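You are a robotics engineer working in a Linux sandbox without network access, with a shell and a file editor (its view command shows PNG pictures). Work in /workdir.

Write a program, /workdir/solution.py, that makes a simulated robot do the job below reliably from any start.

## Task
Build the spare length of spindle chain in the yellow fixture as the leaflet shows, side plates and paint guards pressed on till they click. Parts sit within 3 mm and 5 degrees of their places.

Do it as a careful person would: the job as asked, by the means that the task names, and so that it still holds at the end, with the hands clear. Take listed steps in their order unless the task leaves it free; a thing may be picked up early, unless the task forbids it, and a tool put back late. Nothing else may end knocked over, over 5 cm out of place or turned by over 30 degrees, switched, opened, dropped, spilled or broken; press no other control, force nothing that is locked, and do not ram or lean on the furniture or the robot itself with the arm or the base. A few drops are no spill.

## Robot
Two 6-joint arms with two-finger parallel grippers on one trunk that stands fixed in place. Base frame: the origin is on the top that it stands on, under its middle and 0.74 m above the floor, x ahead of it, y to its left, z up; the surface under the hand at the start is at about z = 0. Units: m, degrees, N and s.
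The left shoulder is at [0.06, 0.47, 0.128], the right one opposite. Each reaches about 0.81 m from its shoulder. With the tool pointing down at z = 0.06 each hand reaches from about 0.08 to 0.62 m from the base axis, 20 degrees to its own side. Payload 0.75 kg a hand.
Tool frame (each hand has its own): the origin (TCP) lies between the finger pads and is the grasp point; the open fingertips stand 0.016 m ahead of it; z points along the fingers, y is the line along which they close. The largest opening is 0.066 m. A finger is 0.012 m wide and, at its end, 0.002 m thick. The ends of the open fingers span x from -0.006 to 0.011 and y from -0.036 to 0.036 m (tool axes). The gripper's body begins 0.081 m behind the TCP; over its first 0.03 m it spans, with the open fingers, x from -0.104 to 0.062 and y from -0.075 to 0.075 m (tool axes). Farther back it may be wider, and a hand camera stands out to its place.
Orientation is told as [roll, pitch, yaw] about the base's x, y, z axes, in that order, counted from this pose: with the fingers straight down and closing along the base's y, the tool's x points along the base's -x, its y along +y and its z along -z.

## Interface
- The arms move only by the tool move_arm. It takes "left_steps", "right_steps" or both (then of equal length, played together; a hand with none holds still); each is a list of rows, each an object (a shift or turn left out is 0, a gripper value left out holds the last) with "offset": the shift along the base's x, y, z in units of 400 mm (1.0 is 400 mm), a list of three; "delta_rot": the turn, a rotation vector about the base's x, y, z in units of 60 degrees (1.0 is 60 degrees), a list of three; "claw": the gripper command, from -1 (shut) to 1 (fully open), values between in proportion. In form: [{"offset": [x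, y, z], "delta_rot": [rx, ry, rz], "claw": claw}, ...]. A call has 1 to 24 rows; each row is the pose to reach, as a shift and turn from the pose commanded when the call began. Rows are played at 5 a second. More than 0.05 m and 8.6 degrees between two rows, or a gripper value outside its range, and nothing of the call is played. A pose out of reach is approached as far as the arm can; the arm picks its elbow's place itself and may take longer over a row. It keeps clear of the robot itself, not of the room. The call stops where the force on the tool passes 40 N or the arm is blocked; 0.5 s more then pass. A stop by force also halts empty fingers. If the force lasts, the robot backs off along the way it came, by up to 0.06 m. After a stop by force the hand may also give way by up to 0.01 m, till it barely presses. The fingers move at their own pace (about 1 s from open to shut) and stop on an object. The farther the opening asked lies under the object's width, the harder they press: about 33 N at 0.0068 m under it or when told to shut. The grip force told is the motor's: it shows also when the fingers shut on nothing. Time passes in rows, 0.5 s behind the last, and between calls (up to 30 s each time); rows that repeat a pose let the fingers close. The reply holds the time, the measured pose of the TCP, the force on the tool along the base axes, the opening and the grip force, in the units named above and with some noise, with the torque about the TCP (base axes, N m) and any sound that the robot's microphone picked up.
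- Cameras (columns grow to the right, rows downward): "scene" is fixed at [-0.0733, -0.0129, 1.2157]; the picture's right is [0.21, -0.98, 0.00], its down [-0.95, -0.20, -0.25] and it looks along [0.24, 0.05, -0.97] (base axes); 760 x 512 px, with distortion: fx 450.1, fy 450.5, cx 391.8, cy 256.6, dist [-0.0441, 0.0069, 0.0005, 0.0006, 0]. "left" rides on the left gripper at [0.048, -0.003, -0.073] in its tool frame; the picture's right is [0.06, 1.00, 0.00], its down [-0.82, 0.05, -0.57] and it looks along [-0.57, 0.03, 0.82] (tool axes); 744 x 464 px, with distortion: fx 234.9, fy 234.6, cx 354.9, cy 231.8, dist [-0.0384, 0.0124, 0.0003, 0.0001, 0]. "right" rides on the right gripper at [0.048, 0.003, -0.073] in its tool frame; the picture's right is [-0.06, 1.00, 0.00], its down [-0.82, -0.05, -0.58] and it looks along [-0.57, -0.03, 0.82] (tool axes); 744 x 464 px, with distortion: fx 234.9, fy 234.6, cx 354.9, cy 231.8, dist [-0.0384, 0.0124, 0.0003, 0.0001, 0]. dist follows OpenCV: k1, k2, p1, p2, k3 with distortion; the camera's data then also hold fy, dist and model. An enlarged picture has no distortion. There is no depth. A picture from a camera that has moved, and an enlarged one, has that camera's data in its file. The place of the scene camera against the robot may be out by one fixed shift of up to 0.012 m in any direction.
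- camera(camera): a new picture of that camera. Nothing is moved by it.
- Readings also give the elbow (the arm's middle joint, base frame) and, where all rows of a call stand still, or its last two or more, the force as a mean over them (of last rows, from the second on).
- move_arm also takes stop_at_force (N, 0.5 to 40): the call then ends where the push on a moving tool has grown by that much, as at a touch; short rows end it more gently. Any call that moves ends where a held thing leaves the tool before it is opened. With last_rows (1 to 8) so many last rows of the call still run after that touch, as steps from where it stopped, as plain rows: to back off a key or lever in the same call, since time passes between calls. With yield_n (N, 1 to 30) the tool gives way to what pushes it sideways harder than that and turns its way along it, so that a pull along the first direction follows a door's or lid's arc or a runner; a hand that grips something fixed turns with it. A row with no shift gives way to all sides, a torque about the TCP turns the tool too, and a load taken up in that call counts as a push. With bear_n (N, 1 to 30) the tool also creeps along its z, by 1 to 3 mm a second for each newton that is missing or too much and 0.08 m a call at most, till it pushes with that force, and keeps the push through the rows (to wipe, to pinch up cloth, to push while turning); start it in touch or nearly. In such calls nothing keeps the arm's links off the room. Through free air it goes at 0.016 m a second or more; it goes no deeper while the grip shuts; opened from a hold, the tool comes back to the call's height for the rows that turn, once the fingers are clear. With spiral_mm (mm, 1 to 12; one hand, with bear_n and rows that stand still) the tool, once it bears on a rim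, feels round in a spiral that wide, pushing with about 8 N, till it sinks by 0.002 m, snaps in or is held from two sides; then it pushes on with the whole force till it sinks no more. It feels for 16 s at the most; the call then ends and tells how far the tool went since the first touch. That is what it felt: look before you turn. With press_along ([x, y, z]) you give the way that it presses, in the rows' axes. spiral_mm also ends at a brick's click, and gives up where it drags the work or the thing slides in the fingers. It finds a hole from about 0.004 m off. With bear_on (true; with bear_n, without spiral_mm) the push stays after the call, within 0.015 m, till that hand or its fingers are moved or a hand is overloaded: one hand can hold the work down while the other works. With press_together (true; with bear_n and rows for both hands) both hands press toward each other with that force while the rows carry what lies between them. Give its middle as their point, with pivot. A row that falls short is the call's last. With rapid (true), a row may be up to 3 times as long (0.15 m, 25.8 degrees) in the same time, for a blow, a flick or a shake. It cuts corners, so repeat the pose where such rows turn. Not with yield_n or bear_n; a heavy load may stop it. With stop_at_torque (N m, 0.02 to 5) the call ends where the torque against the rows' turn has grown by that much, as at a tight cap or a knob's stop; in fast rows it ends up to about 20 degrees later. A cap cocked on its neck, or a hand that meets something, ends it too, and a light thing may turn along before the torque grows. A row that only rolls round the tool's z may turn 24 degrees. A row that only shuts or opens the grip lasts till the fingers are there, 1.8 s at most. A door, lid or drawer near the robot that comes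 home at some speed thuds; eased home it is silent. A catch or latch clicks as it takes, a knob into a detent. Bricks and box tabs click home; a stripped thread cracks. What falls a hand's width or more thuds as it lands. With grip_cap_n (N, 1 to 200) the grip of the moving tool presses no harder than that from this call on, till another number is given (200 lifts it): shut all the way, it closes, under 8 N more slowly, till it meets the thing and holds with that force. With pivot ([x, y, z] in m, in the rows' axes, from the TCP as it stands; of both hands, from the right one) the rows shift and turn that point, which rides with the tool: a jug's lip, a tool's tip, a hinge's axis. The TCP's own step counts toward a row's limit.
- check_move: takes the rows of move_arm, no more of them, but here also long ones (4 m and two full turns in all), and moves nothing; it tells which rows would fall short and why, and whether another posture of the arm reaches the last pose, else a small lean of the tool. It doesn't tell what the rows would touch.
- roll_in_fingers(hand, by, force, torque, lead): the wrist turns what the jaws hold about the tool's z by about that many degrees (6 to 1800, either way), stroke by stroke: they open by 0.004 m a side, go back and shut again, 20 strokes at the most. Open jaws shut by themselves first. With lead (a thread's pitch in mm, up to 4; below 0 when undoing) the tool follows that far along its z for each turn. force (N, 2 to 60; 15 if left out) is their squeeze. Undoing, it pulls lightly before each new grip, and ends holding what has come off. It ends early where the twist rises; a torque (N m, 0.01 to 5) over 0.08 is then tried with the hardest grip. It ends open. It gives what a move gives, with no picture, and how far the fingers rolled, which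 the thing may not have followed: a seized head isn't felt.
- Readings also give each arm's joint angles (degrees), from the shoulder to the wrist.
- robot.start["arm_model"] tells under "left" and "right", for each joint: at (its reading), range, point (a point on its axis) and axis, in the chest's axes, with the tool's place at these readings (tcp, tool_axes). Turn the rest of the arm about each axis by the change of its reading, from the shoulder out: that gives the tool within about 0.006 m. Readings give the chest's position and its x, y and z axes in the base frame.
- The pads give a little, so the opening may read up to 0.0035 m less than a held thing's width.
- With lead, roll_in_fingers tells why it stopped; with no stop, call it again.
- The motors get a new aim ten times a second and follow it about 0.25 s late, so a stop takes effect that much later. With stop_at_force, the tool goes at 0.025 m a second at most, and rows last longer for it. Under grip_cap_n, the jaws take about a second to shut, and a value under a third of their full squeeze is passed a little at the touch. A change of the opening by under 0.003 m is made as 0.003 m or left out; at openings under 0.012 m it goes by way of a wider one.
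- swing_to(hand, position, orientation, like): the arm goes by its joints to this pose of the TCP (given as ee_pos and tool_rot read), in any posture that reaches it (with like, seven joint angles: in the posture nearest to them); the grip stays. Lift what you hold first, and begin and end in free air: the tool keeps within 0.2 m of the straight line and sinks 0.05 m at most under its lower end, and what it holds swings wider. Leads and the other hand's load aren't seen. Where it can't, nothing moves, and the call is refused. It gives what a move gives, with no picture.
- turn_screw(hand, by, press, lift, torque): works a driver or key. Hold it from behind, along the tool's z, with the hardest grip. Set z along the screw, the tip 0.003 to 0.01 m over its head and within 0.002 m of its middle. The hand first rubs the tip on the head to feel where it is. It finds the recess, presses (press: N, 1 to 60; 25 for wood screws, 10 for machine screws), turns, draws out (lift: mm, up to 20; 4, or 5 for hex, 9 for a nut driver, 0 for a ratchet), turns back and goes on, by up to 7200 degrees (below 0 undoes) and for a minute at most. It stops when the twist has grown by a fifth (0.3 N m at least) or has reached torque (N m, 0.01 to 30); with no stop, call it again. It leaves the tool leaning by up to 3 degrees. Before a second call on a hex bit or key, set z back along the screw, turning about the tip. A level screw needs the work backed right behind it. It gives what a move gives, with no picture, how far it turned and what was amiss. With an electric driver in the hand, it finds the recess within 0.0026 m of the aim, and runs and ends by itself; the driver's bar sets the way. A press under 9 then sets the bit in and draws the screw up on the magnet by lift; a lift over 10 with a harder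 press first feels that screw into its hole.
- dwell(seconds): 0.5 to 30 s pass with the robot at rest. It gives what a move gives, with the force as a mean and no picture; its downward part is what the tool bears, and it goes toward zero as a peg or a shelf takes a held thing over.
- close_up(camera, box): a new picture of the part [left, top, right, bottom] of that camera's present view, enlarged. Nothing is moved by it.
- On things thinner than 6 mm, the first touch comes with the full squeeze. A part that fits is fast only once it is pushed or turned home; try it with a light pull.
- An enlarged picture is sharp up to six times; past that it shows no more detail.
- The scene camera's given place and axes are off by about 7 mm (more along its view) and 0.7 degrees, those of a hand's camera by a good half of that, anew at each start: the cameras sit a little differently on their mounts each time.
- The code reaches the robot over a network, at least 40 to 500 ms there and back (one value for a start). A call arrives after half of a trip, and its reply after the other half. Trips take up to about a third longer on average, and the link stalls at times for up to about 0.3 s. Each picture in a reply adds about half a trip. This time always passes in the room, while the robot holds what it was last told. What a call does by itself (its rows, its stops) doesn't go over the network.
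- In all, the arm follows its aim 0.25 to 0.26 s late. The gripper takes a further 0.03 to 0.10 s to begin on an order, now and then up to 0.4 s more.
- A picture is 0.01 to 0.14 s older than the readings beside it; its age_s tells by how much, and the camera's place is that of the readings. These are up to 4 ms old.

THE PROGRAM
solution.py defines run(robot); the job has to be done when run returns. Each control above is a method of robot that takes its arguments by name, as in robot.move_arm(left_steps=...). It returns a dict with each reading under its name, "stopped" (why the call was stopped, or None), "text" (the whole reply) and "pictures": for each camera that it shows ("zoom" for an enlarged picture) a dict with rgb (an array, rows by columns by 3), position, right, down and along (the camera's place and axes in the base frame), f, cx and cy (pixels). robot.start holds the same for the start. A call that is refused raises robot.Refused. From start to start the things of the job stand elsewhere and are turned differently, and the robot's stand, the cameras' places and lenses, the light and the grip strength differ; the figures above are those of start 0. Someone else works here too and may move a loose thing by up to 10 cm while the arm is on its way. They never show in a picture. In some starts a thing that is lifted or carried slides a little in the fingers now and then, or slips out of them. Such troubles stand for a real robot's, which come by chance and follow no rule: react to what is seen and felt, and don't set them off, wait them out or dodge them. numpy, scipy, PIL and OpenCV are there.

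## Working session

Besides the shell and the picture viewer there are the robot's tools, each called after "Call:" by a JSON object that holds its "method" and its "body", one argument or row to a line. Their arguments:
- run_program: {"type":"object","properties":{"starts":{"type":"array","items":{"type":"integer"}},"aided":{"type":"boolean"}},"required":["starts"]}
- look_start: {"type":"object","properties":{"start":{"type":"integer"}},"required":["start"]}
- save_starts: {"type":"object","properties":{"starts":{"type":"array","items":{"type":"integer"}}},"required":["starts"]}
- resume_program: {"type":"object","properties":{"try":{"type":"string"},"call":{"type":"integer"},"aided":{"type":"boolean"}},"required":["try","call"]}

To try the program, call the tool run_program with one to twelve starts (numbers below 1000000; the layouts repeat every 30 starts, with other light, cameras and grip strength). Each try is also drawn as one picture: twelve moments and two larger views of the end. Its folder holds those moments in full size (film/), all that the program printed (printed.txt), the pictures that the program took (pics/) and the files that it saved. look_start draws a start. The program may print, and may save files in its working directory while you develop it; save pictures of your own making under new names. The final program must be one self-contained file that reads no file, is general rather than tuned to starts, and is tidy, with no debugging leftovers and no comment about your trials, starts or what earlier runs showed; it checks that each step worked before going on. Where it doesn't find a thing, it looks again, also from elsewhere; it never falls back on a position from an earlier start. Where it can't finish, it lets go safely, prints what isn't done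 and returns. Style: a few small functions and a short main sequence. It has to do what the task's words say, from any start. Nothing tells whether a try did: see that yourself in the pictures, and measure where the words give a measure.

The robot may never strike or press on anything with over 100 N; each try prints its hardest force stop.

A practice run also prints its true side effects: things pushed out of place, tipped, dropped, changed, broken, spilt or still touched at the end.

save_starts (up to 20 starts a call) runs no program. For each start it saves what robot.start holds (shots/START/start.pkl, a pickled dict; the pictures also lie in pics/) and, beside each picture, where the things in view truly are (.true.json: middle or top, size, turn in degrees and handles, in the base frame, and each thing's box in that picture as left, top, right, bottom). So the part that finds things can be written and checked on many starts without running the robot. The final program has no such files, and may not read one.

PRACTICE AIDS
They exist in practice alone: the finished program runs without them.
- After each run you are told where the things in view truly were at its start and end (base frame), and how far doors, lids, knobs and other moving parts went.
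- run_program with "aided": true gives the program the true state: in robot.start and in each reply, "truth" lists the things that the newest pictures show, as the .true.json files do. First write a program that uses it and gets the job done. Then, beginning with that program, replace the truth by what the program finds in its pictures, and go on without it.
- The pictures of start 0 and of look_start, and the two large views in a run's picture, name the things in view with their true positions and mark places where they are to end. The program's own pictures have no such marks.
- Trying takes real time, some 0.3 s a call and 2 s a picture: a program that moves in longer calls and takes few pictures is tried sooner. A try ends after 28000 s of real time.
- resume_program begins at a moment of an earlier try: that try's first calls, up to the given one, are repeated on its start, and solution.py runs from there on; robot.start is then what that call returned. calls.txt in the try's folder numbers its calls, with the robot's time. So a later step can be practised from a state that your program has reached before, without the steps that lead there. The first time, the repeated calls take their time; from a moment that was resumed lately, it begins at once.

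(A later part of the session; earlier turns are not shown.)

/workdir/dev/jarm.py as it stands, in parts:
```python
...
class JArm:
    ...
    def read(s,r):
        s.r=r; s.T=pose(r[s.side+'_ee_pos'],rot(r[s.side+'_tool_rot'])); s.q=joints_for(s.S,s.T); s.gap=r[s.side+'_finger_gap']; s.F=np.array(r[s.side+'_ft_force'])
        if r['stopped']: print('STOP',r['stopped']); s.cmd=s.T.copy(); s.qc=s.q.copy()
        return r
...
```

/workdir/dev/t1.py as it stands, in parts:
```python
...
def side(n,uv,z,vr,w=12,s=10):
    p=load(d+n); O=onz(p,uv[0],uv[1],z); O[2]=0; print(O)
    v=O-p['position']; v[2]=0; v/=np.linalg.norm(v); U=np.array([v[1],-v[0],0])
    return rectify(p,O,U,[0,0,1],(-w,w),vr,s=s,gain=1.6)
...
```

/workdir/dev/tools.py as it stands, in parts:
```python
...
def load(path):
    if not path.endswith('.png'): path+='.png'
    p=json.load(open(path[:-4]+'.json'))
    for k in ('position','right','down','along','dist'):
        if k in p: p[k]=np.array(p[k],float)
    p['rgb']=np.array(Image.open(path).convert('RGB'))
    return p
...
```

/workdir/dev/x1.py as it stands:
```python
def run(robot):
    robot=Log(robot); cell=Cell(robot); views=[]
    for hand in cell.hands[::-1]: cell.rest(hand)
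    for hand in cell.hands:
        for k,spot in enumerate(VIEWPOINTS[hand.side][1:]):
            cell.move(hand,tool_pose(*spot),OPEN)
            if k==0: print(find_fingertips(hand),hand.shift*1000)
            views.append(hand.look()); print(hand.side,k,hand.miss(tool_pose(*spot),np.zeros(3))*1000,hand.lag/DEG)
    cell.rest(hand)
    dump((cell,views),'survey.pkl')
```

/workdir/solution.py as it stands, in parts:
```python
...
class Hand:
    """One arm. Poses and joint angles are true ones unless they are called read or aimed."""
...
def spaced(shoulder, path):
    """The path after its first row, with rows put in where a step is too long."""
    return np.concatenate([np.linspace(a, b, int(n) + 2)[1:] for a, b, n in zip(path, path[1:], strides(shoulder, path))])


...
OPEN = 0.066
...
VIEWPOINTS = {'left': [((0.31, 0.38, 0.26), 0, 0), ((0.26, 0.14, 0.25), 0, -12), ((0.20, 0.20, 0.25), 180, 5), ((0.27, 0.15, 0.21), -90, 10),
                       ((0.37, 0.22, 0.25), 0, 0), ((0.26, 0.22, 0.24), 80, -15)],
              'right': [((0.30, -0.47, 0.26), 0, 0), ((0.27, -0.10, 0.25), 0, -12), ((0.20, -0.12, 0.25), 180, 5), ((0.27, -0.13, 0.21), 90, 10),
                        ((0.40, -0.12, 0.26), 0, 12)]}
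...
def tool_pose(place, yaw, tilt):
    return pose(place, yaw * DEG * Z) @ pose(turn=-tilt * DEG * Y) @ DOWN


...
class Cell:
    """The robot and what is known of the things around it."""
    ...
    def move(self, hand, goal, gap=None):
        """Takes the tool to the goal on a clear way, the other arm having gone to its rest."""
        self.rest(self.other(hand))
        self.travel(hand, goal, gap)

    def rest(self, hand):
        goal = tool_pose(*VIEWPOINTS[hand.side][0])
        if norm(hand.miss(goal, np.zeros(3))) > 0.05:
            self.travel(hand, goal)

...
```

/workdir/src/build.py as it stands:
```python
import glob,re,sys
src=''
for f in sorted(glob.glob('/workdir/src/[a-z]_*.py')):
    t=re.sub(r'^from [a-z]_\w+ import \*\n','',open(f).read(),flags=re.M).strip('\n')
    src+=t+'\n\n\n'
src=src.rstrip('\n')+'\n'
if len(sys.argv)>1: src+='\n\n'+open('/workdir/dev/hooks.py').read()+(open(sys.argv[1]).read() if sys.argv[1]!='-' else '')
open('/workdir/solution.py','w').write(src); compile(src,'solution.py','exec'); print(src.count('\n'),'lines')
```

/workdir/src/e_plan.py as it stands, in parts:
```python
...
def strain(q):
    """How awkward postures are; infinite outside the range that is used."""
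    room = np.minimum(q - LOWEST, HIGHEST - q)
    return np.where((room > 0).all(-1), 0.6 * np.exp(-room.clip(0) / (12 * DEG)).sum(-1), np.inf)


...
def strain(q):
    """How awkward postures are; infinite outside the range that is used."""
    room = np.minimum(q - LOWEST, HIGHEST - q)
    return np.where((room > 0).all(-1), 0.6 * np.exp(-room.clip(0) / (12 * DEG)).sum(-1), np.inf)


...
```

```bash
cd /workdir && python3 - <<'E'
L=open('src/e_plan.py').read().split('\n')
new=L[:88]+L[139:]
open('src/e_plan.py','w').write('\n'.join(new))
E
sed -n 80,110p src/e_plan.py; cat dev/u.py; git init -q . 2>/dev/null; git --version
cat > dev/t22.py <<'E'
import sys,pickle,time; sys.path.insert(0,'/workdir')
import solution as S
from solution import *
class R: pass
def play(self,path,gap=None,**k):
    self.read=path[-1]; self.aim=path[-1]; self.rows=len(spaced(self.shoulder,path))+1
    print(self.side[0],self.rows,'%.1f'%strain(path[-1]),end=' | ')
Hand.play=play
for n in range(20):
    r=R(); r.start=pickle.load(open(f'/workdir/shots/{n}/start.pkl','rb'))
    cell=Cell(r); t=time.time()
    for h in cell.hands: h.synced=True
    try:
        for hand in cell.hands[::-1]: cell.rest(hand)
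        for hand in cell.hands:
            for spot in VIEWPOINTS[hand.side][1:]: cell.move(hand,tool_pose(*spot),OPEN)
        cell.rest(hand)
    except Trouble as e: print(e,spot)
    print('%.1fs'%(time.time()-t))
E
python3 src/build.py dev/x1.py && python3 dev/t22.py
```

```text
def find_path(hand, obstacles, goal, gap, load):
    """Rows of joint angles on a smooth, clear curve from where the arm is to the goal."""
    start = hand.joints()

    def curve(bend):
        return lambda t: start + np.outer(t, goal - start) + 3 * np.outer(t * (1 - t) ** 2, bend[0]) + 3 * np.outer(t * t * (1 - t), bend[1])

    ends = clearance(hand, obstacles, np.array([start, goal]), gap, load).clip(None, 0.012) - 0.002
    for size in np.linspace(0, 1, 400):
        bend = [0.9 * size ** 0.6 * (RANDOM.uniform(0.2, 1) * np.array([0, -1, 0, 0, 0.7, 0]) + RANDOM.normal(size=6) * (.3, .1, .4, .5, .4, .8))
                + sign * (goal - start) / 3 * RANDOM.choice([0, 1]) for sign in (-1, 1)]
        path = curve(bend)
        q = path(np.linspace(0, 1, 20))
        if size and ((q < np.minimum(LOWEST, start) - 2 * DEG) | (q > np.maximum(HIGHEST, start) + 2 * DEG)).any():
            continue
        for count in (12, int(strides(hand.shoulder, q).sum() * 8) + 12):
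            t = np.linspace(0, 1, count)
            gone = np.r_[0, np.cumsum(strides(hand.shoulder, path(t)))] * 0.048
            needed = np.minimum(0.012, np.minimum(ends[0] + 0.15 * gone, ends[1] + 0.15 * (gone[-1] - gone)))
            if (clearance(hand, obstacles, path(t), gap, load) < needed).any():
                break
        else:
            return path(np.interp(eased(gone[-1] / 0.044) * gone[-1], gone, t))
    raise Trouble(f'no clear way for the {hand.side} arm')
import sys; sys.path.insert(0,'/workdir/src')
import glob,pickle,json,time
import numpy as np,cv2
from PIL import Image
from tools import load,readlog,hcat
np.set_printoptions(linewidth=220,suppress=True,precision=2)
class Fake:
    def __init__(s,d):
        s.log=readlog(d); s.start=s.log[0][3]
def rgb(view): return np.clip(np.exp(view.log)-12,0,255).astype(np.uint8)
def overlay(M,view,items,k=1,gain=1.0):
    im=cv2.resize(rgb(view),None,fx=k,fy=k,interpolation=cv2.INTER_CUBIC); eye=np.linalg.inv(view.camera())
    if gain!=1: im=(255*(im/255.)**(1/gain)).astype(np.uint8)
    for n,(solids,T) in enumerate(items):
        cover=[(s,eye@t) for j,(s,t) in enumerate(items) if j!=n]
        for p in M.outline(view,solids,eye@T,cover,spacing=5/k)[1]:
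            cv2.circle(im,tuple(np.round(((p+.5)*k-.5)*16).astype(int)),9,[(255,0,0),(255,0,255),(0,0,255)][n%3],-1,cv2.LINE_AA,4)
    return im
824 lines
r 7 0.1 | l 5 0.1 | l 8 0.2 | l 26 0.1 | l 14 0.0 | l 15 0.1 | l 13 0.1 | l 13 0.1 | r 12 0.2 | r 26 0.1 | r 14 0.0 | r 14 0.1 | r 12 0.1 | 0.1s
r 13 0.1 | l 7 0.1 | l 8 0.2 | l 26 0.1 | l 14 0.0 | l 15 0.1 | l 13 0.1 | l 13 0.1 | r 12 0.2 | r 26 0.1 | r 14 0.0 | r 14 0.1 | r 12 0.1 | 0.1s
r 11 0.1 | l 9 0.1 | l 8 0.2 | l 26 0.1 | l 14 0.0 | l 15 0.1 | l 13 0.1 | l 13 0.1 | r 12 0.2 | r 26 0.1 | r 14 0.0 | r 14 0.1 | r 12 0.1 | 0.1s
r 12 0.1 | l 6 0.1 | l 8 0.2 | l 26 0.1 | l 14 0.0 | l 15 0.1 | l 13 0.1 | l 13 0.1 | r 12 0.2 | r 26 0.1 | r 14 0.0 | r 14 0.1 | r 12 0.1 | 0.1s
r 13 0.1 | l 7 0.1 | l 8 0.2 | l 26 0.1 | l 14 0.0 | l 15 0.1 | l 13 0.1 | l 13 0.1 | r 12 0.2 | r 26 0.1 | r 14 0.0 | r 14 0.1 | r 12 0.1 | 0.1s
r 8 0.1 | l 7 0.1 | l 8 0.2 | l 26 0.1 | l 14 0.0 | l 15 0.1 | l 13 0.1 | l 13 0.1 | r 12 0.2 | r 26 0.1 | r 14 0.0 | r 14 0.1 | r 12 0.1 | 0.1s
r 12 0.1 | l 7 0.1 | l 8 0.2 | l 26 0.1 | l 14 0.0 | l 15 0.1 | l 13 0.1 | l 13 0.1 | r 12 0.2 | r 26 0.1 | r 14 0.0 | r 14 0.1 | r 12 0.1 | 0.1s
r 10 0.1 | l 11 0.1 | l 8 0.2 | l 26 0.1 | l 14 0.0 | l 15 0.1 | l 13 0.1 | l 13 0.1 | r 12 0.2 | r 26 0.1 | r 14 0.0 | r 14 0.1 | r 12 0.1 | 0.1s
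r 10 0.1 | l 11 0.1 | l 8 0.2 | l 26 0.1 | l 14 0.0 | l 15 0.1 | l 13 0.1 | l 13 0.1 | r 12 0.2 | r 26 0.1 | r 14 0.0 | r 14 0.1 | r 12 0.1 | 0.1s
r 13 0.1 | l 5 0.1 | l 8 0.2 | l 26 0.1 | l 14 0.0 | l 15 0.1 | l 13 0.1 | l 13 0.1 | r 12 0.2 | r 26 0.1 | r 14 0.0 | r 14 0.1 | r 12 0.1 | 0.1s
r 11 0.1 | l 9 0.1 | l 8 0.2 | l 26 0.1 | l 14 0.0 | l 15 0.1 | l 13 0.1 | l 13 0.1 | r 12 0.2 | r 26 0.1 | r 14 0.0 | r 14 0.1 | r 12 0.1 | 0.1s
r 10 0.1 | l 9 0.1 | l 8 0.2 | l 26 0.1 | l 14 0.0 | l 15 0.1 | l 13 0.1 | l 13 0.1 | r 12 0.2 | r 26 0.1 | r 14 0.0 | r 14 0.1 | r 12 0.1 | 0.1s
r 10 0.1 | l 8 0.1 | l 8 0.2 | l 26 0.1 | l 14 0.0 | l 15 0.1 | l 13 0.1 | l 13 0.1 | r 12 0.2 | r 26 0.1 | r 14 0.0 | r 14 0.1 | r 12 0.1 | 0.1s
r 8 0.1 | l 10 0.1 | l 8 0.2 | l 26 0.1 | l 14 0.0 | l 15 0.1 | l 13 0.1 | l 13 0.1 | r 12 0.2 | r 26 0.1 | r 14 0.0 | r 14 0.1 | r 12 0.1 | 0.1s
r 10 0.1 | l 10 0.1 | l 8 0.2 | l 26 0.1 | l 14 0.0 | l 15 0.1 | l 13 0.1 | l 13 0.1 | r 12 0.2 | r 26 0.1 | r 14 0.0 | r 14 0.1 | r 12 0.1 | 0.1s
r 10 0.1 | l 7 0.1 | l 8 0.2 | l 26 0.1 | l 14 0.0 | l 15 0.1 | l 13 0.1 | l 13 0.1 | r 12 0.2 | r 26 0.1 | r 14 0.0 | r 14 0.1 | r 12 0.1 | 0.1s
r 12 0.1 | l 8 0.1 | l 8 0.2 | l 26 0.1 | l 14 0.0 | l 15 0.1 | l 13 0.1 | l 13 0.1 | r 12 0.2 | r 26 0.1 | r 14 0.0 | r 14 0.1 | r 12 0.1 | 0.1s
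r 10 0.1 | l 9 0.1 | l 8 0.2 | l 26 0.1 | l 14 0.0 | l 15 0.1 | l 13 0.1 | l 13 0.1 | r 12 0.2 | r 26 0.1 | r 14 0.0 | r 14 0.1 | r 12 0.1 | 0.1s
r 11 0.1 | l 10 0.1 | l 8 0.2 | l 26 0.1 | l 14 0.0 | l 15 0.1 | l 13 0.1 | l 13 0.1 | r 12 0.2 | r 26 0.1 | r 14 0.0 | r 14 0.1 | r 12 0.1 | 0.1s
r 12 0.1 | l 8 0.1 | l 8 0.2 | l 26 0.1 | l 14 0.0 | l 15 0.1 | l 13 0.1 | l 13 0.1 | r 12 0.2 | r 26 0.1 | r 14 0.0 | r 14 0.1 | r 12 0.1 | 0.1sbash: git: command not found
```

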